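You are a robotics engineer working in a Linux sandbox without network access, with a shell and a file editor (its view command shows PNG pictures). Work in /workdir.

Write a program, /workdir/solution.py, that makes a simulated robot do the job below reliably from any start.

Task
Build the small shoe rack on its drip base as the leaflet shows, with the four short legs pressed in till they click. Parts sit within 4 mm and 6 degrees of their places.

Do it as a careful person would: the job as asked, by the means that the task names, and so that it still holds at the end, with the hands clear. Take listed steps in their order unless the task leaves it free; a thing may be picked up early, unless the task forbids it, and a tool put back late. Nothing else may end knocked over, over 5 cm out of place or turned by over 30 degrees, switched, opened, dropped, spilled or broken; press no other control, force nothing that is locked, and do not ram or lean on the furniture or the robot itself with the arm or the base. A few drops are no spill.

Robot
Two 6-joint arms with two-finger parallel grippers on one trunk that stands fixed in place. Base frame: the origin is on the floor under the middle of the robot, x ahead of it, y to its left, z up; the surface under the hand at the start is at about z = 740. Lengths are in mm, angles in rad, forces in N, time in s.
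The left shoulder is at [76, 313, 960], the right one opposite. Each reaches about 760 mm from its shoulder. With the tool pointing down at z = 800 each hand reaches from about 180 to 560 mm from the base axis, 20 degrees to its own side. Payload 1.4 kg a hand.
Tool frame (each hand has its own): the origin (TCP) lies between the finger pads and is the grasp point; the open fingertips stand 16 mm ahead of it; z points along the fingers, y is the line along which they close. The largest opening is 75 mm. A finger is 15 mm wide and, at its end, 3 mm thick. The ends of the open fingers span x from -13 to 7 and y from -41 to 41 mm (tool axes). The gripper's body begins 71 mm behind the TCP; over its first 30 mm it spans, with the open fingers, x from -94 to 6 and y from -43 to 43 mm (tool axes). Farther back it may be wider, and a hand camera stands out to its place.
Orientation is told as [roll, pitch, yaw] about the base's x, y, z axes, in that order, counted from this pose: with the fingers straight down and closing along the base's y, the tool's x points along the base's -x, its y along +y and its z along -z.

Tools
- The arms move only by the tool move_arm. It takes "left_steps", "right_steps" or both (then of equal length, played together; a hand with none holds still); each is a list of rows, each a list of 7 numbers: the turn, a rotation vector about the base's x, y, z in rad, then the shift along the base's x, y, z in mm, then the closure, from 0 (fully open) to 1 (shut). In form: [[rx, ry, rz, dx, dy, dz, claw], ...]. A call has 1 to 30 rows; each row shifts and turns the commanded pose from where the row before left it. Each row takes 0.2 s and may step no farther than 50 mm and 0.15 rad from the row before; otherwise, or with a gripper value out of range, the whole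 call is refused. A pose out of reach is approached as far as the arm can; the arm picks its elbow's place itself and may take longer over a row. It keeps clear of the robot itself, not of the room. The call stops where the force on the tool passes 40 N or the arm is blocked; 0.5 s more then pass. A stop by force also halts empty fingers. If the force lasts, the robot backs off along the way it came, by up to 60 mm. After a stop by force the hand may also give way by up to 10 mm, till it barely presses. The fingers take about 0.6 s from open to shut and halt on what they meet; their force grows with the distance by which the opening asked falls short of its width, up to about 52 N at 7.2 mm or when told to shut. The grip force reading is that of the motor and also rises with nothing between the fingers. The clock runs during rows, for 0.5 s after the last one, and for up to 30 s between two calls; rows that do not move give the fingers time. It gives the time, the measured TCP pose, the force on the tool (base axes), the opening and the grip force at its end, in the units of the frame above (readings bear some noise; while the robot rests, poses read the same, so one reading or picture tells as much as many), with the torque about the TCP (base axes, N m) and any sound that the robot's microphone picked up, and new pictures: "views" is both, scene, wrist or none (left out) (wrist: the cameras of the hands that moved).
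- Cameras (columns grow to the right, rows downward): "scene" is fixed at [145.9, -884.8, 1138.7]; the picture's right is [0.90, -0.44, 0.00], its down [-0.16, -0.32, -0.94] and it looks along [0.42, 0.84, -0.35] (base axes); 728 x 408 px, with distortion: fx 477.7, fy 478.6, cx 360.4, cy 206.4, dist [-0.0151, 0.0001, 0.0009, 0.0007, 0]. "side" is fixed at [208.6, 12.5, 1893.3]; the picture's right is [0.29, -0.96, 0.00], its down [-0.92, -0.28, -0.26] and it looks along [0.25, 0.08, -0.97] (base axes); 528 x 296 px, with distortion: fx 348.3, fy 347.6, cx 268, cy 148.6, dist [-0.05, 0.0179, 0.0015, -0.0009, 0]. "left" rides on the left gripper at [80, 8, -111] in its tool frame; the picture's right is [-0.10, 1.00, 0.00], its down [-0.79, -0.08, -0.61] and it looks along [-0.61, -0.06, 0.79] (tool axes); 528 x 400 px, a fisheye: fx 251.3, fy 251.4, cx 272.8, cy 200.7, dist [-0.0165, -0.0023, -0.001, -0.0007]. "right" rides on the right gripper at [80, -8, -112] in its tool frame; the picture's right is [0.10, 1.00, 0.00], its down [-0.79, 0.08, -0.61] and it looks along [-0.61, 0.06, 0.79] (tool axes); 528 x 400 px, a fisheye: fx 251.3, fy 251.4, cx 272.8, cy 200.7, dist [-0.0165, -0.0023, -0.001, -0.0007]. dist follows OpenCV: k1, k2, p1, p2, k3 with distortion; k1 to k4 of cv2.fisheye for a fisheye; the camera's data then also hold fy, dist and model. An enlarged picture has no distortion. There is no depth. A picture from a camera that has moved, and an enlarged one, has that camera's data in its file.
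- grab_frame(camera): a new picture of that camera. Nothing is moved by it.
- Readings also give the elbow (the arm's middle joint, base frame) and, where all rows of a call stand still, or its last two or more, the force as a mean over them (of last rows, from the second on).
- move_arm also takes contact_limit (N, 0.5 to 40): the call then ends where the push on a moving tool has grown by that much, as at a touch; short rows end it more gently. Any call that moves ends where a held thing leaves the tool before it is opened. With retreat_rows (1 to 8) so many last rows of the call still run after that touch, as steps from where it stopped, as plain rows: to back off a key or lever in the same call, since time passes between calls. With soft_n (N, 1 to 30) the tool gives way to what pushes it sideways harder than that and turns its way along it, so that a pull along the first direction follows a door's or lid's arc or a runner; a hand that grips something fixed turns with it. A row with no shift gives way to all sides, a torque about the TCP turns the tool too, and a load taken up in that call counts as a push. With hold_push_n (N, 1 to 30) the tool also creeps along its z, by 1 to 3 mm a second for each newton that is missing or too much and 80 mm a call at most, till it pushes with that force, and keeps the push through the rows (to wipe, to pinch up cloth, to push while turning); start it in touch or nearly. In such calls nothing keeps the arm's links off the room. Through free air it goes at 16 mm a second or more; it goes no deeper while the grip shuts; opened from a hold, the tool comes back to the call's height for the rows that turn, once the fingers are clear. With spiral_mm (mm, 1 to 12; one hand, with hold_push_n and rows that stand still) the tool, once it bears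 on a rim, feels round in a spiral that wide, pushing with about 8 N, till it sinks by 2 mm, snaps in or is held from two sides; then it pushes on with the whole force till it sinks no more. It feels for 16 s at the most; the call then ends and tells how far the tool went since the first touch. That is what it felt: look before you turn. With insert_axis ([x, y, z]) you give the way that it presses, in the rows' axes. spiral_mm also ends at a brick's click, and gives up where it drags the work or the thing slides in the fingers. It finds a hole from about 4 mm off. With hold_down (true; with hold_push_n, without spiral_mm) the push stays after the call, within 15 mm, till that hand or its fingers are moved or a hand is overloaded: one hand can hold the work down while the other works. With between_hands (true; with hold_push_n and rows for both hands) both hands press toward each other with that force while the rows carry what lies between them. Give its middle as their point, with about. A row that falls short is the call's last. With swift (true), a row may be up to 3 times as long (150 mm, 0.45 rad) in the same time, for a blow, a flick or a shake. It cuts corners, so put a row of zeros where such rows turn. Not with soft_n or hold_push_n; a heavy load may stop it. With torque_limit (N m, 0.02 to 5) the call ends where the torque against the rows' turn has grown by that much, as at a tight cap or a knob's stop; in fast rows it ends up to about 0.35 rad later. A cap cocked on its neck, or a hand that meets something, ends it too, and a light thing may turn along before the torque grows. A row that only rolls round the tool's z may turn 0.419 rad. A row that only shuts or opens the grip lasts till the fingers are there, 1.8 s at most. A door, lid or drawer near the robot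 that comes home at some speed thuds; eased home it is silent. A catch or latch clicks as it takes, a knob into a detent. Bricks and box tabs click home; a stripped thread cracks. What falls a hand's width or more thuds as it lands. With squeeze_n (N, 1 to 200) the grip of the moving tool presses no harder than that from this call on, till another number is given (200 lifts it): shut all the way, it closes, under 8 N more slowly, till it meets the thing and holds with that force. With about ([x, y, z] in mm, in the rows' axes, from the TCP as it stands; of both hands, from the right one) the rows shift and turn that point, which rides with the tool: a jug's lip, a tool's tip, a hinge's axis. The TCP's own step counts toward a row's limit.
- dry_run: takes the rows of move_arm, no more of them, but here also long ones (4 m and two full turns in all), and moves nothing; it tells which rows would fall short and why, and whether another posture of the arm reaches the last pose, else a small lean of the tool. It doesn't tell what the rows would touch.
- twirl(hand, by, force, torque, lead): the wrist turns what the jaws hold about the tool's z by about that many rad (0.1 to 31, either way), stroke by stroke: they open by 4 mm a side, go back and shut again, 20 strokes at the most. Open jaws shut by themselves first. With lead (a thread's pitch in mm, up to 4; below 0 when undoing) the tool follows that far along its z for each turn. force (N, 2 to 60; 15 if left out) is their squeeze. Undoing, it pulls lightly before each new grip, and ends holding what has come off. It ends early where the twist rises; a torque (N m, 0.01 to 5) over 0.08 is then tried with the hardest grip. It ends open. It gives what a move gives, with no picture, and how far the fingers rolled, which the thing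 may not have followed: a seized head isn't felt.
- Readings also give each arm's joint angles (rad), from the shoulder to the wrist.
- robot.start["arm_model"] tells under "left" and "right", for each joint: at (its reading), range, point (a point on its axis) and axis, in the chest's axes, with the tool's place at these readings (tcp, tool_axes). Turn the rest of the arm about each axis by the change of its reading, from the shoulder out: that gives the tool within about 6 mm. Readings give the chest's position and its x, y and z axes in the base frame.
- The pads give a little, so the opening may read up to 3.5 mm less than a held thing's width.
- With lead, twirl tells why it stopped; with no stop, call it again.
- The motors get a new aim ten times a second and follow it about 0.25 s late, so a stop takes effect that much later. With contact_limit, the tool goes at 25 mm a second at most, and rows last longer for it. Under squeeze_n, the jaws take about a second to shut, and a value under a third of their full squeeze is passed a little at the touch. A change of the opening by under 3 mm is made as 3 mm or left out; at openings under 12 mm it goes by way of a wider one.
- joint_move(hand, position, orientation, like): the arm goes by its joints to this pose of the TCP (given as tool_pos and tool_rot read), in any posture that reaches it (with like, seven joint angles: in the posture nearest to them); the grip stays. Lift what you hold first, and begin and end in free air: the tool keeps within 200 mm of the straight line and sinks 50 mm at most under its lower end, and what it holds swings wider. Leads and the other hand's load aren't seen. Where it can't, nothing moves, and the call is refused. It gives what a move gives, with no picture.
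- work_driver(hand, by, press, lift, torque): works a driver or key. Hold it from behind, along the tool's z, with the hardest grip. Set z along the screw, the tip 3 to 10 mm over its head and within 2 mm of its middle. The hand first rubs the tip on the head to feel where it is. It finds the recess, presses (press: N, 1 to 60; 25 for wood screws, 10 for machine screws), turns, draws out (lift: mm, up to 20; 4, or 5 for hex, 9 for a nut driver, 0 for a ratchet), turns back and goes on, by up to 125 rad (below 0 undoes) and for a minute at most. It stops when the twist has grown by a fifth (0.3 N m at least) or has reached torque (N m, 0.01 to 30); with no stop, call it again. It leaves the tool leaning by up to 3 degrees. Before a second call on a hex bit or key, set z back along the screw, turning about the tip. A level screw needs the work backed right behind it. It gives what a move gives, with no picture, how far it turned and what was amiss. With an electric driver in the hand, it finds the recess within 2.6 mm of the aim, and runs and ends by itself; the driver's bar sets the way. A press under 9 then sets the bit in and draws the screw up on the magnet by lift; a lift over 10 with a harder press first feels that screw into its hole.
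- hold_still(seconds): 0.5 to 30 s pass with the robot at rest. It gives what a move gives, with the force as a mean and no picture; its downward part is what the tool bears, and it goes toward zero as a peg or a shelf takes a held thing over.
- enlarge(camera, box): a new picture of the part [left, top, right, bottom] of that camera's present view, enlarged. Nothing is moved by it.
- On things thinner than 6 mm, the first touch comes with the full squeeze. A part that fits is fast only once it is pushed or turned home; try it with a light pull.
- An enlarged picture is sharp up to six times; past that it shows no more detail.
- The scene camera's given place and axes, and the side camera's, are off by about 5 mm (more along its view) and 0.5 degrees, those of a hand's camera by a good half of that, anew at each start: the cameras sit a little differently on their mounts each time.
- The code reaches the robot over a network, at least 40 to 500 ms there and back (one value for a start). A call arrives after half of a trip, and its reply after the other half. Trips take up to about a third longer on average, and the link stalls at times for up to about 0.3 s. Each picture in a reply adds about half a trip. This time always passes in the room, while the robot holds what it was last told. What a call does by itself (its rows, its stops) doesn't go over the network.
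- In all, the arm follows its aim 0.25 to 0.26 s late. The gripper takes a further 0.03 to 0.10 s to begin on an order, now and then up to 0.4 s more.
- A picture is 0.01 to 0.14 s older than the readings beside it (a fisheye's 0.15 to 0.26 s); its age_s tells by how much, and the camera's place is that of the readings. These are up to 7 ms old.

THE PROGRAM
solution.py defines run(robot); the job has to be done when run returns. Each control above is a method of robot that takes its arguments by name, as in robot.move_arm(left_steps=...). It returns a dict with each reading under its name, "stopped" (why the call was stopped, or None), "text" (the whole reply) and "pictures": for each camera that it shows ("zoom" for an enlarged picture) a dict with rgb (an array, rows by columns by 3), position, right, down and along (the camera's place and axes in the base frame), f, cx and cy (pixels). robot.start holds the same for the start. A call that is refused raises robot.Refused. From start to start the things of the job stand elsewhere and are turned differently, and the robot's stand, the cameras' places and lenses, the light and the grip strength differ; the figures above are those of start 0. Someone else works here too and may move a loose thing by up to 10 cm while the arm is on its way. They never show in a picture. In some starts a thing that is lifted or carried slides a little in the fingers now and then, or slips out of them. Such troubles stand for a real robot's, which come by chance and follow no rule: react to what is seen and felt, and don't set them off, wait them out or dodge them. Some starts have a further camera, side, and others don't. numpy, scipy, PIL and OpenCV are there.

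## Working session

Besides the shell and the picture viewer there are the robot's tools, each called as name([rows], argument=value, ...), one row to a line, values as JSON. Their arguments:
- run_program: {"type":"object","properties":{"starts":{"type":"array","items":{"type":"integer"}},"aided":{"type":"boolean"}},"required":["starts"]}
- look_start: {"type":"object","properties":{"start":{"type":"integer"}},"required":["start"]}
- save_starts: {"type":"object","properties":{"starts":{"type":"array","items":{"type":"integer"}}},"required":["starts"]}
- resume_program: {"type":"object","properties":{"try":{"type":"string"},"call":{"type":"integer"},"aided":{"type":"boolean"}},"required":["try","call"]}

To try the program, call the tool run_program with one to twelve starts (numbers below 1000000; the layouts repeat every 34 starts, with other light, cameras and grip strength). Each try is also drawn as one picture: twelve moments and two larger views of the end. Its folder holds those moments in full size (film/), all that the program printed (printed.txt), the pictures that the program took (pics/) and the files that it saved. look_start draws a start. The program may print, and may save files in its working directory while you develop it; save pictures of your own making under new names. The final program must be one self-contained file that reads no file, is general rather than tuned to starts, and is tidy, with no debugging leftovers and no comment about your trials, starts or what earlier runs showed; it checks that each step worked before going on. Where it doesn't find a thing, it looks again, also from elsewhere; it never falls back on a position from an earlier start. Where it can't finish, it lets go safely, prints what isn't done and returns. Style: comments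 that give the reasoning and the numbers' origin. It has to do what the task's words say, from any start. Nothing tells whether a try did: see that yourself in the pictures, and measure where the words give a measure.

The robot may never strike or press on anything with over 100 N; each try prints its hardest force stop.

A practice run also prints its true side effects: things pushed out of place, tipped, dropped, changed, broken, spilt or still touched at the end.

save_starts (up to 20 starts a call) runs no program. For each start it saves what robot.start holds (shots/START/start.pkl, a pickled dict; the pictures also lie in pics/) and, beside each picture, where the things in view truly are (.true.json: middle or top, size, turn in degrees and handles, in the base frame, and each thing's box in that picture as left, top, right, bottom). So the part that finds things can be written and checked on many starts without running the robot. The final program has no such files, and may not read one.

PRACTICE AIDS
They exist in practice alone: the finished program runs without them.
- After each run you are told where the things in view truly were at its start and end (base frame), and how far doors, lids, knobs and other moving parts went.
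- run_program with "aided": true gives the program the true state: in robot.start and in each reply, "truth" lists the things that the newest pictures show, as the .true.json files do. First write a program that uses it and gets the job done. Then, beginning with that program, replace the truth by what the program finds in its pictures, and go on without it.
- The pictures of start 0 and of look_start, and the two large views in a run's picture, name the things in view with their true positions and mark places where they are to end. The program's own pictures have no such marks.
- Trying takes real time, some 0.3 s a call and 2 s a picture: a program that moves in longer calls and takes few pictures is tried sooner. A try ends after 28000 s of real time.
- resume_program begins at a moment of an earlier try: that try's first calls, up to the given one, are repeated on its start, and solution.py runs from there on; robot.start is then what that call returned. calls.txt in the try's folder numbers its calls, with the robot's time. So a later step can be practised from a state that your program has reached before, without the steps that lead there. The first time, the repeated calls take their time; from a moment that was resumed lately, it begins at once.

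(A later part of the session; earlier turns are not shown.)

```bash
cd /workdir && sed -n 1,300p src/f_scene.py
```

```text
# ------------------------------------------------------------------------------------------------
# The table: what stands on it, where to look at it from, and how to get about over it.
# ------------------------------------------------------------------------------------------------
STANDING = spread(0.7, 0.7, 0, 0, 0, 0.2)  # a thing on the table, from one look to the next
NEW = spread(6, 9, 0, 0, 0, 3)             # a thing that was found by its colour
FALLEN = spread(3, 3, 3, 3, 3, 3)          # and a part that was found as an odd spot
SPOTS = np.mgrid[200:900:50, -600:601:50, TABLE + 20:TABLE + 21].reshape(3, -1).T
FITS, GONE = 0.55, 0.38  # share of a thing's edges that is found: about 0.7 in the right place, under 0.3 elsewhere


def kit():
    """The things that are sought beside the base, each with what stands in it, all about the origin."""
    def make(kind, parent=None, rel=None, sigma=None):
        return Body(kind, SHAPES[kind], parent, on_table(0, 0, 0) if rel is None else rel, sigma)

    holder, rest, leaflet = make("holder"), make("rest"), make("leaflet")
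    parts = [make(kind, holder, shift(HOLDER_ROWS[kind], y, HOLDER_FLOOR), spread(0.3, 0.3, 0, 1, 1, 0))
             for kind in ("leg", "post") for y in np.linspace(-SOCKET_Y, SOCKET_Y, 4)]
    parts += [make("handle", holder, shift(x, 0, HOLDER_FLOOR), spread(0.5, 0.5, 0, 0, 1, 0.3)) for x in HOLDER_ROWS["handle"]]
    rods = [make("rod", rest, shift((k - 2.5) * ROD_PITCH, 0, 23), spread(0.5, 1.5, 0, 0, 0, 0.1)) for k in range(6)]
    card = make("card", leaflet, pose(rot_y(29.7 * DEG), [0, 0, 46]))
    return [[holder] + parts, [rest] + rods] + [[make("bar")] for _ in range(4)] + [[leaflet, card]]


def lookouts(side):
    """Joint angles, well inside their ranges, at which the camera faces the table."""
    q = np.random.default_rng(0).uniform([-1.4, -0.9, 0.8, -0.6, -0.9, -1.7], [0.6, 1.0, 2.7, 1.38, 0.9, 1.7], (40000, 6))
    q[:, 0] *= SIDE[side]
    eyes = np.concatenate([forward(part, side) @ MOUNT[side] for part in np.split(q, 10)])
    clear = eyes[:, :3, :3] @ unit([0, -0.4, 1])  # the middle of the picture's part above the fingers
    x, y, z = eyes[:, :3, 3].T
    q = q[(clear[:, 2] < -0.25) & (x > 150) & (y * SIDE[side] > -120) & (z > TABLE + 130)]
    return q[stand_gap(q) > 30]


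class Table:
    surveyed = False

    def __init__(self, robot):
        self.robot, self.things, self.base = robot, [], None
        self.lost = []  # things, each with what stands in it, that are to be found again
        self.arms = [Arm(robot, side) for side in SIDE]
        self.lookouts = {arm: lookouts(arm.side) for arm in self.arms}

    def other(self, arm):
        return self.arms[arm is self.arms[0]]

    def free_arms(self):
        return [arm for arm in self.arms if not arm.held]

    def obstacles(self, *but):
        return [b for b in self.things if b not in but and b.chain()[-1].kind != "hand"]

    def roots(self):
        """The things that stand on the table by themselves, and whose edges are fitted."""
        return [b for b in self.things if b.parent is None and b.sigma.any()]

    def family(self, body):
        return [b for b in self.things if body in b.chain()]

    # -- getting about ---------------------------------------------------------------------------
    def route(self, arm, T, opening=None):
        return plan_route(arm, arm.calibration.joints(T), self.obstacles(), self.other(arm), opening)

    def go(self, arm, T, opening=None):
        """Takes the tool to T by a free way; if there is none, the other arm first makes room. Empty fingers
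        get a new opening at the start, or else at the end if a thing is still near them."""
        if opening is not None and all(clearance(arm.balls(arm.q[None], width), self.obstacles())[0] > 7
                                       for width in np.linspace(arm.width, opening, 5)):
            arm.set_empty_fingers(opening)
        corners, other, arm.goal = self.route(arm, T), self.other(arm), arm.calibration.joints(T)
        if corners is None and not other.held:
            self.park(other)
            corners = self.route(arm, T)
        if corners is None:
            raise Trouble(f"no free way for the {arm.side} arm")
        arm.follow(eased(arm, corners), rest=2)
        if opening is not None:
            arm.set_empty_fingers(opening)

    def park(self, arm):
        corners = self.route(arm, arm.calibration.true(parked(arm))) if norm(arm.q - parked(arm)) > 0.15 else None
        if corners is not None:
            arm.follow(eased(arm, corners), rest=2)

    # -- looking ---------------------------------------------------------------------------------
    def screens(self, arm, *own):
        """Gives what may hide things from this arm's camera: all things, and the other arm as it is now."""
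        other = self.other(arm)
        arms = [Body("arm", Balls(other.balls(other.q[None], loaded=False)[0])), *own]
        return lambda: arms + [b for b in self.things if b.kind not in ("rest", "unknown")]

    def known(self):
        """The lines (a, b, c: a x + b y + c < 0 inside) 30 mm around all things, once all are found. The
        table's front edge may be nearer than that."""
        if self.surveyed:
            corners = np.concatenate([b.corners()[:, :2] for b in self.roots()])
            return np.r_[ConvexHull(corners).equations - [0, 0, 30], [[-1, 0, corners[:, 0].min()]]]

    def picture(self, arm, points=None):
        """A new picture of this arm's camera; with points, an enlarged one of the room around them."""
        if points is None:
            picture = self.robot.grab_frame(camera=arm.side)["pictures"][arm.side]
        else:  # the 528 px span 170 mm or more: on a finer scale the shapes' own errors would show
            c = apply(inv(arm.eye.pose), points)
            pixels = arm.view.pixels(c)
            half = max(np.ptp(pixels, axis=0).max() / 2 + 12, np.clip(arm.view.focal[0] * 85 / norm(c).mean(), 44, 70))
            middle = np.clip((pixels.min(0) + pixels.max(0)) / 2, half, arm.view.size - half)
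            box = np.r_[middle - half, middle + half].astype(int).tolist()
            picture = self.robot.enlarge(camera=arm.side, box=box)["pictures"]["zoom"]
        return View(picture, arm.eye, self.screens(arm, arm.hand), self.known())

    def look(self, arms, focus=(), close=None):
        """Fits the hands, what they hold and the things in `focus` to new pictures. `close` gives sets of
        points of which enlarged pictures are taken as well. Returns, for each thing of which enough shows,
        the share of its edges that lie where they should."""
        fresh, views = [arm for arm in arms if not arm.has_looked or close is None], []
        before = {root: root.corners() for root in self.roots()}
        for arm in fresh:
            arm.view = self.picture(arm)
            views.append(arm.view)
            self.orient(arm)
        views += self.close_ups(arms, close()) if close else []
        for arm in arms:
            own = [view for view in views if view.eye is arm.eye]
            if any(view is not arm.view for view in own):
                locate(own, outlined(self.obstacles()), [arm.hand], tries=0)
        loose = list(focus) + [arm.grip for arm in arms if arm.held]
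        for body in loose:
            if body.kind == "bar" and body.parent is None and len(views) > 1:
                self.face_bar(body, views)
            self.fit_one(views, body)
        for arm in arms:
            if arm.held and len(arms) > 1:  # the other camera sees what this one can't tell
                locate(views, outlined(self.things), [arm.hand], tries=2)
                self.fit_one(views, arm.grip)
                hit, total = tally([view for view in views if view.eye is not arm.eye], [arm.held])
                if hit < (FITS + 0.05) * total:
                    self.widen(views, outlined(self.things), arm.hand, 2.5)
                locate(views, outlined(self.things), [arm.hand, arm.grip], tries=0, catch=9)
        shares = self.fit(arms, fresh, views, loose)
        for root, corners in before.items():
            if norm(root.corners() - corners).max() > 22:
                raise Trouble(f"the {root.kind} stands elsewhere than it seemed")
        return shares

    def close_ups(self, arms, sets):
        """Enlarged pictures of sets of points, best by a camera whose hand holds nothing; one does for all
        sets if they lie within 120 px."""
        views = []
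        for arm in sorted(arms, key=lambda arm: arm.held is not None):
            able = [arm.view.sees(points, self.things).all() and off_axis(arm, points) < 0.8 for points in sets]
            mine, sets = ([points for points, can in zip(sets, able) if can == want] for want in (True, False))
            if mine and np.ptp(arm.view.pixels(apply(inv(arm.eye.pose), np.concatenate(mine))), axis=0).max() < 120:
                mine = [np.concatenate(mine)]
            views += [self.picture(arm, points) for points in mine]
        return views

    def widen(self, views, shown, body, factor):
        """Seeks a body that fits badly farther around its home, and keeps the result if it is clearly better."""
        near, sigma, (hit, total) = body.rel, body.sigma, tally(views, shown)
        body.rel, body.sigma = body.home, sigma * factor
        locate(views, shown, [body], tries=4, blur=6)
        locate(views, shown, [body], tries=2)
        better, of = tally(views, shown)
        self.note_find(body, 'wide', hit, total, better / (of + 1e-9))
        if better - GONE * of > hit - GONE * total + max(6, 0.03 * total):
            body.home = near = body.rel
        body.rel, body.sigma = near, sigma

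    def fit_one(self, views, body):
        """Fits one thing by itself. A held one that doesn't fit nearby may have slid in the fingers."""
        shown = outlined(self.family(body))
        locate(views, shown, [body], tries=2)
        hit, total = tally(views, shown)
        if body.kind == "grip" and hit < (FITS - 0.05) * total:
            self.widen(views, shown, body, np.array([4, 1, 4, 1, 4, 1]))
        if body.kind == "grip" and shown[0].kind == "rod":  # only its ends tell where it lies along its length
            along = np.r_[shown[0].rel[:3, 1] / body.sigma[:3], 0, 0, 0]
            take_best(samples(views, shown), [body], [d * along for d in np.arange(-15, 16, 1.5)], 4, (2.0, 1.2))

    def orient(self, arm):
        """Fits the hand to its picture. A thing that isn't where it was is sought in the same picture."""
        world = outlined(self.obstacles())
        locate([arm.view], world, [arm.hand], blur=6 if arm.hand.sigma[3:].max() > 2 * DEG else 3)
        hit, total = tally([arm.view], world)
        if hit < FITS * total:
            self.widen([arm.view], world, arm.hand, 2.5)
        score = agreement(samples([arm.view], world))
        for root in self.roots():
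            hit, total = sum((score.get(b, 0) for b in self.family(root)), np.zeros(2))
            if total > 25 and hit < GONE * total and self.find(arm.view, self.family(root), around(root.pose)):
                arm.hand.rel = arm.hand.home
                locate([arm.view], world, [arm.hand, root])

    def fit(self, arms, fresh, views, loose):
        """The last fit of a look, of everything at once. The arms with a fresh picture learn from it."""
        things = outlined(self.things)
        free = [arm.hand for arm in arms] + list(dict.fromkeys(loose + self.roots()))
        covariance = np.linalg.inv(locate(views, things, free, tries=0, rounds=2))
        own = {body: covariance[6 * k:6 * k + 6, 6 * k:6 * k + 6] for k, body in enumerate(free)}
        for arm in arms:
            hit, total = tally([arm.view], outlined(self.obstacles()))
            self.note_find(arm.hand, 'fit', hit, total, 0)
            if arm in fresh and hit > GONE * total:
                arm.calibration.add(arm.q, arm.pose, own[arm.hand] * np.outer(arm.hand.sigma, arm.hand.sigma))
            arm.has_looked = True
        score = agreement(samples(views, things))
        for body in self.roots():
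            hit, total = sum((score.get(b, 0) for b in self.family(body)), np.zeros(2))
            shrink = np.clip(np.sqrt(np.diag(own[body])), 0.5, 1) if hit > FITS * total > 50 else 1
            body.put(None, body.rel, np.maximum(body.sigma * shrink, STANDING))
        for arm in self.arms:
            arm.grip.home = arm.grip.rel
        return {body: hit / total for body, (hit, total) in score.items() if total > 6}

    def lookout(self, arm, points, worth, field=0.92):
        """The tool pose, well clear of all else, from which the points are best seen within `field` rad of
        the camera's axis, with its worth. worth(places) gives that of each point from each camera place."""
        q, other = self.lookouts[arm], self.other(arm)
        eyes = arm.calibration.true(q) @ arm.eye.rel
        value = worth(eyes[:, :3, 3]) * np.exp(-0.04 * norm(q - arm.q))[:, None]
        for part in np.array_split(np.arange(len(q)), 8):
            value[part] *= in_sight((points - eyes[part, None, :3, 3]) @ eyes[part, :3, :3], field)
        best = np.argsort(-value.sum(1))[:min(1200, value.any(1).sum())]
        balls = arm.balls(q[best], 0) + [0, 0, 0, 30]
        best = best[clearance(balls, self.obstacles(), other.balls(other.q[None])[0]) > 10][:80]
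        screens = self.screens(arm)()
        total, k = max(((value[k] @ ~hidden(eyes[k, :3, 3], points, screens), k) for k in best), default=(0, 0))
        return total, arm.calibration.true(q[k])

    # -- finding ---------------------------------------------------------------------------------
    def sightings(self, view, family, region):
        """Where a thing, with what stands in it, fits a view, the best place first. Gives for each the worth,
        whether the edges of all its parts fit, and the pose."""
        root, results = family[0], []
        before, self.things = (self.things, root.rel, root.sigma), list(dict.fromkeys(self.things + family))
        root.rel = on_table(0, 0, 0)
        for score, T in scan(view, family, region, 6):
            if root.kind in ("base", "rest") and T[:3, 0] @ before[1][:3, 0] < 0:  # both ends look alike
                T = T @ pose(rot_z(np.pi))
            root.put(None, T @ on_table(0, 0, 0), NEW)
            locate([view], outlined(family), [root], rounds=1)
            found = agreement(samples([view], outlined(family))).values()
            hit, total = sum(found, np.zeros(2))
            self.note_find(root, score, hit, total, min((h / t for h, t in found if t > 10), default=0))
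            if hit > (GONE + 0.05) * total > 12:
                fits = hit > FITS * total and all(h > GONE * t for h, t in found if t > 10)
                fits &= root.kind != "leaflet" or score > 0.8  # its print is full of edges
                results.append((hit / (total + 15) + 0.4 * score, fits, root.rel))
        self.things = before[0]
        root.put(None, *before[1:])
        return sorted(results, key=lambda r: -r[0])

    def find(self, view, family, region):
        """Takes a thing into the known ones where it fits a view well, if it does anywhere in the region."""
        for _, fits, T in self.sightings(view, family, region):
            if fits:
                self.things = list(dict.fromkeys(self.things + family))
                family[0].put(None, T, NEW)
                family[0].facing = 0
                return True
        return False

    def note_find(self, *a):
        pass

    def face_bar(self, bar, views):
        """Tells to which side a bar's pockets open, by fitting it both ways round. Earlier looks count too."""
        start, sigma, results = bar.rel, bar.sigma, []
        for yaw, earlier in ((0, bar.facing), (np.pi, 0)):
            bar.put(None, start @ pose(rot_z(yaw)), NEW / 2)
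            locate(views, [bar], [bar], tries=2)
            hit, total = tally(views, [bar])
            results.append((hit - 0.5 * total + earlier, bar.rel))
        self.note_find(bar, 'face', results[0][0], results[1][0], bar.facing)
        bar.put(None, max(results, key=lambda r: r[0])[1], sigma)
        bar.facing = abs(results[0][0] - results[1][0])

    def recentre(self):
        """The first picture sets the things' axes no better than that hand's readings. This moves all things
        together, over the table, to where the looks of both arms agree best with their readings."""
        both = [(arm.calibration, arm.calibration.sway()) for arm in self.arms]
        change = -np.linalg.solve(sum(A.T @ c.inverse @ A for c, A in both), sum(A.T @ c.weights for c, A in both))
        for body in self.obstacles():
            if body.parent is None:
                body.put(None, pose(rot_z(change[2]), [*change[:2], 0]) @ body.rel, body.sigma)
        for arm in self.arms:
            arm.calibration.follow_room(change)
            arm.reckon()

    def anchor(self, arm):
        """An arm's first look may be 6 degrees off. It is fitted to the base, which can't be mistaken."""
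        base, view = Body("base", SHAPES["base"], None, on_table(0, 0, 0)), View(arm.view.lens, arm.eye, lambda: [arm.hand])
        for score, T in scan(view, [base], WHOLE_TABLE, 1):
            base.put(None, T @ base.rel, 8 * NEW)
            view.screens = lambda: [arm.hand, base]
            refine(samples([view], [base]), [base, arm.hand], 18, (9, 7, 5, 4, 3, 2))
            locate([view], [base], [base, arm.hand], tries=0, rounds=3)
```

```bash
cd /workdir && sed -n 301,520p src/f_scene.py
```

```text
            hit, total = tally([view], [base])
            self.note_find(base, score, hit, total, 0)
            if hit > FITS * total > 70:
                if self.base is None:
                    self.base = base
                    self.things.append(base)
                    base.put(None, base.rel, STANDING)
                twin = max(base.pose @ TWINS["base"], key=lambda T: T[:3, 0] @ self.base.pose[:3, 0])
                arm.hand.rel = self.base.pose @ inv(twin) @ arm.pose
                return True
        arm.reckon()
        return False

    def go_look(self, arms, points, weights, past, field=0.92):
        """Takes a picture of the points, and if possible of the base, from a place unlike the past ones."""
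        if self.base:
            corners = apply(self.base.pose, np.mgrid[-180:181:180, -95:96:95, 20:21].reshape(3, -1).T)
            points = np.r_[points, corners]
            weights = np.r_[weights / weights.sum(), np.full(9, 0.03 if arms[0].calibration.looks else 1)]
            field = np.r_[np.full(len(points) - 9, field), np.full(9, 0.92)]

        def worth(eyes):
            return weights * overlook(eyes, points) * np.clip(cdist(eyes, past).min(1, keepdims=True) / 80, 0.1, 1)

        (total, T), arm = max(((self.lookout(arm, points, worth, field), arm) for arm in arms), key=lambda r: r[0][0])
        if total > 0:
            self.go(arm, T, opening=0)
        arm.view = self.picture(arm)
        past.append(arm.eye.pose[:3, 3])
        return arm

    def confirm(self, family, T, past):
        """Has a close look at a place where a thing seemed to be. Returns the arm that looked."""
        root = family[0]
        root.put(None, T, NEW)
        points = np.concatenate([b.corners() for b in outlined(family)])
        arm = self.go_look(self.free_arms(), points, np.ones(len(points)), past, 0.65 if root.kind == "bar" else 0.85)
        self.orient(arm)
        views = [arm.view]
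        if self.find(arm.view, family, around(T, 50)) and root.kind == "bar":
            views.append(self.picture(arm, root.corners()))
            self.face_bar(root, views)
            hit, total = tally(views, [root])
            self.note_find(root, 'confirm', hit, total, 0)
            if hit < (GONE + 0.1) * total:
                self.things.remove(root)
        self.fit([arm], [arm], views, [])
        return arm

    def seek(self, wanted, middle, width):
        """Looks at the spots seen the least, with each arm in turn, and follows up what shows there, till all
        wanted things are found. They are likeliest within `width` of `middle`. A place that was looked at in
        vain counts for less. Returns what isn't found."""
        need, leads, tried, past, turns = likelihood(middle, width), [], [], [np.zeros(3)], itertools.cycle(self.free_arms())
        for count in range(18 + 3 * len(wanted)):
            first = {family[0].kind: family for family in wanted[::-1]}
            leads = [(worth, kind, T) for worth, kind, T in leads if kind in first and not any(covers(b, T) for b in self.roots())]
            best = max(leads, key=lambda lead: lead[0], default=[0])
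            if best[0] > np.interp(count, (10, 25), (0.55, 0.4)) and all(arm.calibration.looks for arm in self.arms):
                tried.append(best[1:])
                leads = [(worth * 0.65 ** (kind == best[1] and alike(T, best[2])), kind, T) for worth, kind, T in leads]
                arm = self.confirm(first[best[1]], best[2], past)
            else:
                arm = self.go_look([next(turns)], SPOTS, need, past)
                if not (arm.calibration.looks or self.anchor(arm)):
                    continue
                self.orient(arm)
                self.fit([arm], [arm], [arm.view], [])
            for family in wanted:  # the leaflet is only to be kept clear of, and needs no close look
                if family[0].kind == "leaflet" and family[0] not in self.things:
                    self.find(arm.view, family, WHOLE_TABLE)
            wanted = [family for family in wanted if family[0] not in self.things]
            if not wanted:
                break
            need *= 1 - 0.8 * arm.view.sees(SPOTS, self.things) * overlook(arm.eye.pose[None, :3, 3], SPOTS)[0]
            for kind, family in {family[0].kind: family for family in wanted}.items():
                found = self.sightings(arm.view, family, WHOLE_TABLE)
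                leads += [(worth * 0.87 ** sum(k == kind and alike(T, U) for k, U in tried), kind, T)
                          for n, (worth, _, T) in enumerate(found) if not any(alike(T, better[2]) for better in found[:n])]
        return [family[0] for family in wanted]

    @contextlib.contextmanager
    def keeping_off(self, *boxes):
        """Meanwhile the hands keep out of these boxes over the table, in which unknown things may be."""
        unknown = Body("unknown", block_shape(*boxes), None, on_table(0, 0, 0))
        self.things.append(unknown)
        try:
            yield
        finally:
            self.things.remove(unknown)

    def survey(self):
        """Finds all things. Till then the hands keep over the posts' height, and off the leaflet's side."""
        with self.keeping_off(([150, -900, 0], [1200, 900, 140]), ([560, -900, 0], [1200, 900, 270])):
            missing = self.seek(kit(), [500, 0], 260)
        if missing and missing[0].kind != "leaflet":
            raise DeadEnd(f"the {missing[0].kind if self.base else 'base'} can't be found")
        self.recentre()
        self.surveyed = True

    # -- finding again ---------------------------------------------------------------------------
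    def overview(self, points, weights, past, enlarged=False):
        """A look by a free arm from a lookout. Its views stay true when the arm moves on."""
        arm = self.go_look(self.free_arms(), points, weights, past, 0.7 if enlarged else 0.92)
        self.orient(arm)
        views = [arm.view] + (self.close_ups([arm], [points]) if enlarged else [])
        self.fit([arm], [arm], views, [])
        hand = Body("hand", arm.hand.shape, None, arm.pose)
        eye = Body("eye", None, hand, arm.eye.rel)
        eye.wood = arm.eye.wood
        return [View(view.lens, eye, self.screens(arm, hand), self.known()) for view in views]

    def fit_fallen(self, part, views, starts):
        """Fits a part from each of these poses, a bar also turned over. Returns the best fit's pose and its
        lead over the other ways round."""
        middle, results = (part.shape.low + part.shape.high) / 2, []
        flips = [(1, 1, 1), (1, -1, -1), (-1, 1, -1), (-1, -1, 1)][:4 if part.kind == "bar" else 1]
        for T, flip in itertools.product(starts, flips):
            part.put(None, T @ pose(np.diag(flip), middle - middle * flip), FALLEN)
            locate(views, [part], [part], tries=2)
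            hit, total = tally(views, [part])
            sunk = max(-3 - clearance(placed(part.pose[None], part.shape.balls), [
                b for b in self.obstacles(part) if b.kind != "unknown"])[0], 0)
            self.note_find(part, 'fallen', hit, total, sunk)
            results.append((hit - GONE * total - 2 * sunk, part.pose))
        worth, T = max(results, key=lambda r: r[0])
        return T, worth - max((w for w, U in results if len(flips) > 1 and norm(way(T, U)[3:]) > 1), default=0)

    def hunt(self, part):
        """Seeks a part that may lie in any way, first around where it was. What looks like it is looked at
        closely, till it fits from two sides. Tells whether it was found."""
        guess, need = part.pose, likelihood(part.corners().mean(0)[:2], 60)
        maps, views, past, promising, agreed = [], [], [np.zeros(3)], False, 0
        for _ in range(16):
            part.rel = guess
            new = self.overview(part.corners(), np.ones(8), past, True) if promising else self.overview(SPOTS, need, past)
            need *= 1 - 0.6 * new[0].sees(SPOTS) * overlook(new[0].eye.pose[None, :3, 3], SPOTS)[0]
            maps, views = maps[-2:] + [(new[0], odd_map(new[0], self.base))], views[-4:] + new
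            self.things.append(part)
            guess, lead = self.fit_fallen(part, views, [guess] + fallen_poses(maps, part.shape)[:1 if agreed else 4])
            part.rel = guess
            (hit, total), (all_hit, all_total) = tally(new, [part]), tally(views, [part])
            agreed = (agreed + (hit > (GONE + 0.08) * total > 6)) * promising
            promising = all_hit > GONE * all_total > 4
            self.note_hunt(part, maps, views, agreed, lead)
            if promising and agreed >= 2 and lead > 10:
                part.put(self.base, inv(self.base.pose) @ guess, FALLEN / 2)
                return True
            self.things.remove(part)
        return False

    def note_hunt(self, *a):
        pass

    def forget(self, body):
        self.lost.append(self.family(body))
        self.things = [b for b in self.things if b not in self.lost[-1]]

    def find_lost(self):
        """A thing that stood on the table is sought standing, as someone may have moved it; a part also lying."""
        while self.lost:
            family = self.lost[0]
            body, corners = family[0], np.concatenate([b.corners() for b in family])
            stood = body.parent is None and body.sigma.any()
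            height = corners[:, 2].max() - TABLE if stood else BAR_HEIGHT
            with self.keeping_off(([*corners.min(0)[:2] - 100, 0], [*corners.max(0)[:2] + 100, height])):
                body.put(None, body.pose, body.sigma)
                last = body.pose
                if not stood or body.kind in ("leg", "post") or self.seek([family], last[:2, 3], 80):
                    body.rel = last
                    if body.kind not in LIFT or not self.hunt(body):
                        raise DeadEnd(f"the {body.kind} can't be found")
            self.lost.pop(0)


def likelihood(middle, width):
    """For each of the spots on the table, how likely a thing is there."""
    return np.exp(-0.5 * (norm(SPOTS[:, :2] - middle) / width) ** 2) + 0.01


def outlined(bodies):
    return [b for b in bodies if len(b.shape.edges)]


def around(T, distance=125):
    """The region near a pose; by default, where a thing may be that someone has moved by up to 10 cm."""
    return T[:2, 3] + [[-distance], [distance]]


def covers(body, T):
    """Whether a pose's origin lies over or under the body, or within 10 mm of that."""
    place = (inv(body.pose) @ T)[:2, 3]
    return ((place > body.shape.low[:2] - 10) & (place < body.shape.high[:2] + 10)).all()


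def alike(A, B):
    """Whether two long things at these poses would stand in each other's way, one along the other."""
    across, along = abs((inv(A) @ B)[:2, 3])
    return across < 24 and along < 130 and abs(wrap(yaw_of(A) - yaw_of(B), np.pi)) < 30 * DEG


def off_axis(arm, points):
    """The angle from the axis of the arm's camera to the middle of the points."""
    return np.arccos(unit(apply(inv(arm.eye.pose), points).mean(0))[2])


def in_sight(c, field):
    """Which points, in the camera's axes, show well: off the picture's border and the shut fingers."""
    across, down = np.moveaxis(unit(c[..., :2]) * np.arctan2(norm(c[..., :2]), c[..., 2])[..., None], -1, 0)
    return (np.hypot(across, down) < field) & (abs(down) < 0.72) & (down < 0.9 * np.maximum(abs(across) - 0.15, 0) - 0.2)


def overlook(eyes, spots):
    """How well (0 to 1) each spot on the table is seen from each place: from near, and from above."""
    distance = cdist(eyes, spots)
    steep = (eyes[:, 2:] - spots[:, 2]) / distance
    return np.clip((750 - distance) / 300, 0, 1) * np.clip((steep - 0.35) / 0.35, 0, 1)
```

```bash
cd /workdir && sed -n 1,290p src/c_vision.py
```

```text
# ------------------------------------------------------------------------------------------------
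# Seeing: the shapes' edges are fitted to the pictures' edges.
# ------------------------------------------------------------------------------------------------
ODDS = 0.7  # what a sample with the wrong stuff beside it costs; one on an edge earns 1
TRUST = 0.3  # neighbouring samples err alike, so each counts as this much of a measurement good to 1 px


class Body:
    """A thing with a pose in its parent's axes (in the robot's, with no parent).

    Fits move `rel`, held toward `home` by the standard deviations in `sigma`.
    """

    def __init__(self, kind, shape=None, parent=None, rel=None, sigma=None):
        self.kind, self.shape, self.facing = kind, shape, 0.0  # how sure it is which way a bar faces
        self.put(parent, np.eye(4) if rel is None else rel, np.zeros(6) if sigma is None else sigma)

    def put(self, parent, rel, sigma):
        self.parent, self.rel, self.home, self.sigma = parent, rel.copy(), rel.copy(), sigma

    @property
    def pose(self):
        return self.rel if self.parent is None else self.parent.pose @ self.rel

    def chain(self):
        return [self] + ([] if self.parent is None else self.parent.chain())

    def corners(self):
        return apply(self.pose, list(itertools.product(*zip(self.shape.low, self.shape.high))))


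def hidden(eye, points, bodies):
    result = np.zeros(len(points), bool)
    for body in bodies:
        back = inv(body.pose)
        result[~result] = body.shape.hides(apply(back, eye), apply(back, points[~result]))
    return result


def ramp(x, zero, one):
    return np.clip((x - zero) / (one - zero), 0, 1)


def tones(image):
    """Brightness and coolness (blue over red) of each pixel, as logarithms: light and colour cast only add to them."""
    colour = np.log(image + 6)
    return colour.mean(2), colour[..., 2] - colour[..., 0]


def wood_tones(picture):
    """The tones of the table in a camera. It is 0.45 warmer than the gripper, which fills the picture's foot."""
    bright, cool = tones(cv2.blur(picture["rgb"].astype(np.float32), (3, 3)))
    black, neutral = (np.median(tone[345:398, 225:320]) for tone in (bright, cool))
    wood = bright[(cool < neutral - 0.35) & (bright > black)]
    return np.median(wood) if len(wood) > 3000 else black + 0.8, neutral - 0.45


class View:
    """One picture, the body that stands for its camera, the bodies that may hide things from it, and the
    outline (a convex hull) of the part of the table on which all things are known."""
    NOISE = 1.2   # grey levels per pixel: weaker slopes are the camera's noise
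    GRAIN = 3.0   # and on wood, so much more is its grain
    CLEAR = 4.0   # a slope of this size counts as half a sure edge

    def __init__(self, picture, eye, screens=list, known=None):
        self.lens, self.eye, self.screens, self.known = picture, eye, screens, known
        self.image = cv2.GaussianBlur(picture["rgb"].astype(np.float32), (0, 0), 0.7)
        self.bright, self.cool = (tone - np.float32(wood) for tone, wood in zip(tones(self.image), eye.wood))
        # +1 on wood, -1 on all else, 0 where that can't be told: wood in shade looks like its mirror image in
        # the black parts' sides, and where the picture is burnt out it has no colour.
        warm = 2 * ramp(self.cool + 0.1 * ramp(self.bright, -0.6, -1.1), 0.28, 0.12) - 1
        self.wood = np.clip(warm, ramp(self.image[..., 0], 235, 250) - 1, ramp(self.bright, -0.65, -0.25))
        self.model, self.bend = picture.get("model"), np.r_[picture.get("dist", [])[::-1], 1]
        self.focal = np.array([picture["f"], picture.get("fy", picture["f"])])
        self.middle = np.array([picture["cx"], picture["cy"]])
        self.size = np.array(self.image.shape[1::-1])
        self.maps = {}

    def pixels(self, c):
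        """Pixel places of points given in the camera's axes."""
        if self.model == "fisheye":
            off = np.hypot(c[..., 0], c[..., 1]) + 1e-9
            angle = np.arctan2(off, c[..., 2])
            flat = c[..., :2] * (angle * np.polyval(self.bend, angle**2) / off)[..., None]
        else:
            flat = c[..., :2] / np.maximum(c[..., 2:], 1e-3)
        return flat * self.focal + self.middle

    def rays(self, pixels):
        flat = (pixels - self.middle) / self.focal
        if self.model != "fisheye":
            return unit(np.c_[flat, np.ones(len(flat))])
        angle = bent = norm(flat) + 1e-9
        for _ in range(5):
            angle = bent / np.polyval(self.bend, angle**2)
        return np.c_[flat * (np.sin(angle) / bent)[:, None], np.cos(angle)]

    def shows(self, c, pixels, border=3):
        inside = ((pixels > border) & (pixels < self.size - 1 - border)).all(-1) & (c[..., 2] > 10)
        if self.model == "fisheye":  # outside about 1.03 focal lengths the picture is black
            inside &= norm((pixels - self.middle) / self.focal) < 1.02
        return inside

    def sees(self, points, but=()):
        """Which of these points the picture shows. The bodies in `but` count as clear."""
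        eye = self.eye.pose
        c = apply(inv(eye), points)
        seen = self.shows(c, self.pixels(c))
        seen[seen] = ~hidden(eye[:3, 3], points[seen], [b for b in self.screens() if b not in but])
        return seen

    def table_points(self, pixels):
        """Where the pixels' rays meet the table top, or else points far out along them."""
        eye = self.eye.pose
        rays = self.rays(pixels) @ eye[:3, :3].T
        return eye[:3, 3] + rays * (eye[2, 3] - TABLE - 1) / np.maximum(-rays[:, 2:], 0.02)

    def expected(self, pixels):
        """+1 where the bare table should show, -1 where a thing that can't look like wood should, else 0."""
        points, screens = self.table_points(pixels), self.screens()
        plain = [b for b in screens if b.kind in ("base", "bar", "handle", "card")]
        sure = ~hidden(self.eye.pose[:3, 3], points, [b for b in screens if b not in plain])
        result = np.zeros(len(points))
        if self.known is not None:
            result[sure] = (np.c_[points[sure, :2], np.ones(sure.sum())] @ self.known.T).max(1) < 0
        result[np.flatnonzero(sure)[hidden(self.eye.pose[:3, 3], points[sure], plain)]] = -1
        return result

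    def edges_across(self, pixels, normals, sides, reach):
        """Offsets (px) and sureness of the clearest edges along each normal that have the expected stuff on
        their two sides, and for each whole offset how much the stuff there is at odds with that."""
        steps = np.arange(-reach - 3, reach + 4)[None, :, None]
        line = (pixels[:, None] + steps * normals[:, None]).astype(np.float32)
        along = (normals[:, ::-1] * [-1, 1])[:, None].astype(np.float32)
        colour = sum(cv2.remap(self.image, line + k * along, None, cv2.INTER_LINEAR, borderMode=cv2.BORDER_REPLICATE)
                     for k in (-2, -1, 0, 1, 2)) / 5
        wood = cv2.remap(self.wood, line, None, cv2.INTER_LINEAR)
        odds = np.maximum(np.maximum(-sides[:, :1] * wood[:, :-6], -sides[:, 1:] * wood[:, 6:]), 0)
        slope = norm(colour[:, 3:-1] - colour[:, 1:-3]) / 2
        a, b, c = slope[:, :-2], slope[:, 1:-1], slope[:, 2:]
        noise = self.NOISE + self.GRAIN * np.maximum(np.minimum(wood[:, :-6], wood[:, 6:]), 0)
        peak = np.where((b >= a) & (b > c), np.maximum(b - noise, 0), 0)
        sure = peak / (peak + self.CLEAR) * (1 - 0.85 * odds)
        offset = np.arange(-reach, reach + 1) + 0.5 * (a - c) / np.minimum(a - 2 * b + c, -1e-6)
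        best = np.argsort(-sure, 1)[:, :3 + reach // 5]
        sure = np.take_along_axis(sure, best, 1)
        return np.take_along_axis(offset, best, 1) * (sure > 0), sure, odds

    def edge_score(self, pixels, normals, sides, blur):
        """How much of an edge across these normals, with these sides, lies within about `blur` px of these places."""
        if blur not in self.maps:
            gx, gy = (cv2.Sobel(self.image, -1, *d, scale=1 / 8) for d in ((1, 0), (0, 1)))
            xx, xy, yy = (gx * gx).sum(2), (gx * gy).sum(2), (gy * gy).sum(2)
            noise = self.NOISE + self.GRAIN * np.maximum(cv2.erode(self.wood, np.ones((5, 5))), 0)
            way, slope = 0.5 * np.arctan2(2 * xy, xx - yy), np.maximum(np.sqrt(xx + yy) - noise, 0)
            sure = slope / (slope + 2 * self.CLEAR)
            disc = cv2.getStructuringElement(cv2.MORPH_ELLIPSE, (2 * (blur // 2) + 1,) * 2)
            self.maps[blur] = np.array([cv2.GaussianBlur(cv2.dilate(
                sure * np.maximum(np.cos(2 * (way - k * np.pi / 8)), 0) ** 4, disc), (0, 0), blur / 2)
                for k in range(8)], np.float32)
        way = np.round(np.arctan2(normals[..., 1], normals[..., 0]) * 8 / np.pi).astype(int) % 8
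        at, *beside = (np.clip(pixels + 0.5 + k * normals, 0, self.size - 1).astype(int) for k in (0, -4, 4))
        odds = np.maximum(*(-side * self.wood[p[..., 1], p[..., 0]] for side, p in zip(sides.T, beside)))
        return self.maps[blur][way, at[..., 1], at[..., 0]] - 0.4 * np.maximum(odds, 0)


class Samples:
    """The edge samples of some bodies that a view should show, with all hidden ones left out."""

    def __init__(self, view, bodies):
        self.view, self.bodies = view, bodies
        eye, parts = view.eye.pose, []
        for body in bodies:
            T = body.pose
            place = body.shape.outline(apply(inv(T), eye[:3, 3]))
            # Little shows of a part in the other hand, but that little is what the look is for.
            stress = 2 if body.chain()[-1].kind == "hand" and body.chain()[-1] is not view.eye.parent else 1
            parts.append(np.c_[apply(T, place), body.shape.edges[:, 3:6] @ T[:3, :3].T, place,
                               body.shape.edges[:, 7:] * [1, stress], np.full(len(place), len(parts))])
        rows = np.concatenate(parts)
        rows = rows[view.sees(rows[:, :3])]
        c = apply(inv(eye), rows[:, :3])
        self.owner, self.pixels = rows[:, 11].astype(int), view.pixels(c)
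        self.parts = [(bodies[k], rows[self.owner == k, 6:9]) for k in np.unique(self.owner)]
        along = (view.pixels(c + 0.05 * rows[:, 3:6] @ eye[:3, :3]) - self.pixels) / 0.05
        # Offsets are counted in steps across the edge: a pixel, or half a millimetre, to which the shapes hold.
        step = np.clip(0.5 * view.focal[0] / norm(c), 1, 2.5)[:, None]
        self.normals = unit(along)[:, ::-1] * [-1, 1] * step
        self.across = self.normals / step**2
        self.sides = view.expected((self.pixels[:, None] + [[-3], [3]] * self.normals[:, None]).reshape(-1, 2)).reshape(-1, 2)
        # Samples closer together than 5 px see the same piece of edge and share its weight. Amid many edges,
        # meeting one says less.
        crowd = np.minimum(3 * self.edges(self.pixels, 15)[1], 1).sum(1) if len(rows) else 1
        self.weight = rows[:, 10] * np.minimum(norm(along) * rows[:, 9] / 5, 1) / np.maximum(crowd / 2.5, 1)

    def edges(self, pixels, reach, keep=slice(None)):
        return self.view.edges_across(pixels[keep], self.normals[keep], self.sides[keep], reach)

    def places(self):
        """The samples' places as the bodies are now: in the room, in the camera's axes and in the picture."""
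        world = np.concatenate([apply(body.pose, part) for body, part in self.parts])
        c = apply(inv(self.view.eye.pose), world)
        return world, c, self.view.pixels(c)

    def motion(self, free):
        """Pixel places now, and their change with the twists of the free bodies (n x 2 x 6 each)."""
        world, c, pixels = self.places()
        by_shift = (self.view.pixels(c + 0.01 * self.view.eye.pose[:3, None, :3]) - pixels).transpose(1, 2, 0) / 0.01
        by_turn, blocks = np.cross(world[:, None], by_shift), []
        for body in free:
            T = body.pose
            rides = np.array([body in b.chain() for b in self.bodies], float)[self.owner]
            sign = (rides - (body in self.view.eye.chain()))[:, None, None]
            blocks.append(sign * body.sigma * np.concatenate(
                [by_shift @ T[:3, :3], by_turn @ T[:3, :3] + by_shift @ np.cross(T[:3, 3], T[:3, :3].T).T], 2))
        return pixels, np.concatenate(blocks, 2)


def strain(free):
    """How far the bodies lie from their homes, in standard deviations."""
    return np.concatenate([untwist(inv(b.home) @ b.rel) / np.where(b.sigma > 0, b.sigma, np.inf) for b in free])


def nudge(free, step):
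    for body, part in zip(free, step.reshape(-1, 6)):
        body.rel = body.rel @ twist(part * body.sigma)


def refine(sets, free, reach, widths):
    """Gauss-Newton steps that draw each sample to the edges near it, with a shrinking catch width (px).

    Returns the information matrix of the free twists, in units of their standard deviations.
    """
    found = []
    for s in sets:
        pixels = s.places()[2]
        found.append((pixels, *s.edges(pixels, reach)[:2]))
    for width in widths:
        H, g = np.eye(6 * len(free)), -strain(free)
        for s, (start, offset, sure) in zip(sets, found):
            pixels, J = s.motion(free)
            J = (J * s.across[:, :, None]).sum(1)
            miss = offset - ((pixels - start) * s.across).sum(1)[:, None]
            pull = sure * np.exp(-0.5 * (miss / width) ** 2)
            total = pull.sum(1) + 0.05
            weight = TRUST * s.weight * pull.max(1) / max(width, 1.0)
            H += J.T @ (J * weight[:, None])
            g += J.T @ (weight * (pull * miss).sum(1) / total)
        nudge(free, np.linalg.solve(H, g))
    return H


def agreement(sets, within=1.0):
    """For each body: the weight of its samples that lie on an edge, and the weight of all of them."""
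    result = {}
    for s in sets:
        offset, sure, odds = s.edges(s.places()[2], 2)
        hit = ((np.minimum(3 * sure, 1) * np.exp(-0.5 * (offset / within) ** 2)).max(1) - ODDS * odds[:, 2]) * s.weight
        both = np.stack([np.bincount(s.owner, part, len(s.bodies)) for part in (hit, s.weight)], 1)
        for k, body in enumerate(s.bodies):
            result[body] = result.get(body, 0) + both[k]
    return result


def tally(views, bodies):
    """The weight of all the bodies' samples that lie on an edge, and the weight of all of them."""
    return sum(agreement(samples(views, bodies)).values(), np.zeros(2))


def search(samples, free, tries=3, blur=3, limit=3.0):
    """Starting points for a fit: the best places on a grid over the three ways in which the free
    bodies, within `limit` standard deviations, move the samples the most."""
    pixels, J = samples.motion(free)
    keep = np.argsort(-samples.weight * np.random.default_rng(0).random(len(pixels)))[:350]
    pixels, J, normals, sides, weight = (part[keep] for part in (pixels, J, samples.normals, samples.sides, samples.weight))
    across = (J * unit(normals)[:, :, None]).sum(1) * np.sqrt(weight / weight.sum())[:, None]
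    size, ways = np.linalg.svd(across, full_matrices=False)[1:]
    counts = np.minimum(np.ceil(limit * size[:3] / (0.6 * blur)), [20, 16, 6]).astype(int)
    grid = np.array(list(itertools.product(*(np.linspace(-limit, limit, 2 * n + 1) * (n > 0) for n in counts))))
    grid = grid[norm(grid) <= limit * 1.1]
    moves = (J @ ways[:3].T).astype(np.float32)
    score = np.concatenate([
        samples.view.edge_score(pixels + np.einsum("nij,gj->gni", moves, part), normals, sides, blur) @ weight
        for part in np.array_split(grid, 1 + len(grid) // 1000)])
    score -= 0.015 * (grid**2).sum(1) * abs(score.max())
    starts = []
    for _ in range(min(tries, len(grid))):
        best = grid[score.argmax()]
        starts.append(best @ ways[:3])
```

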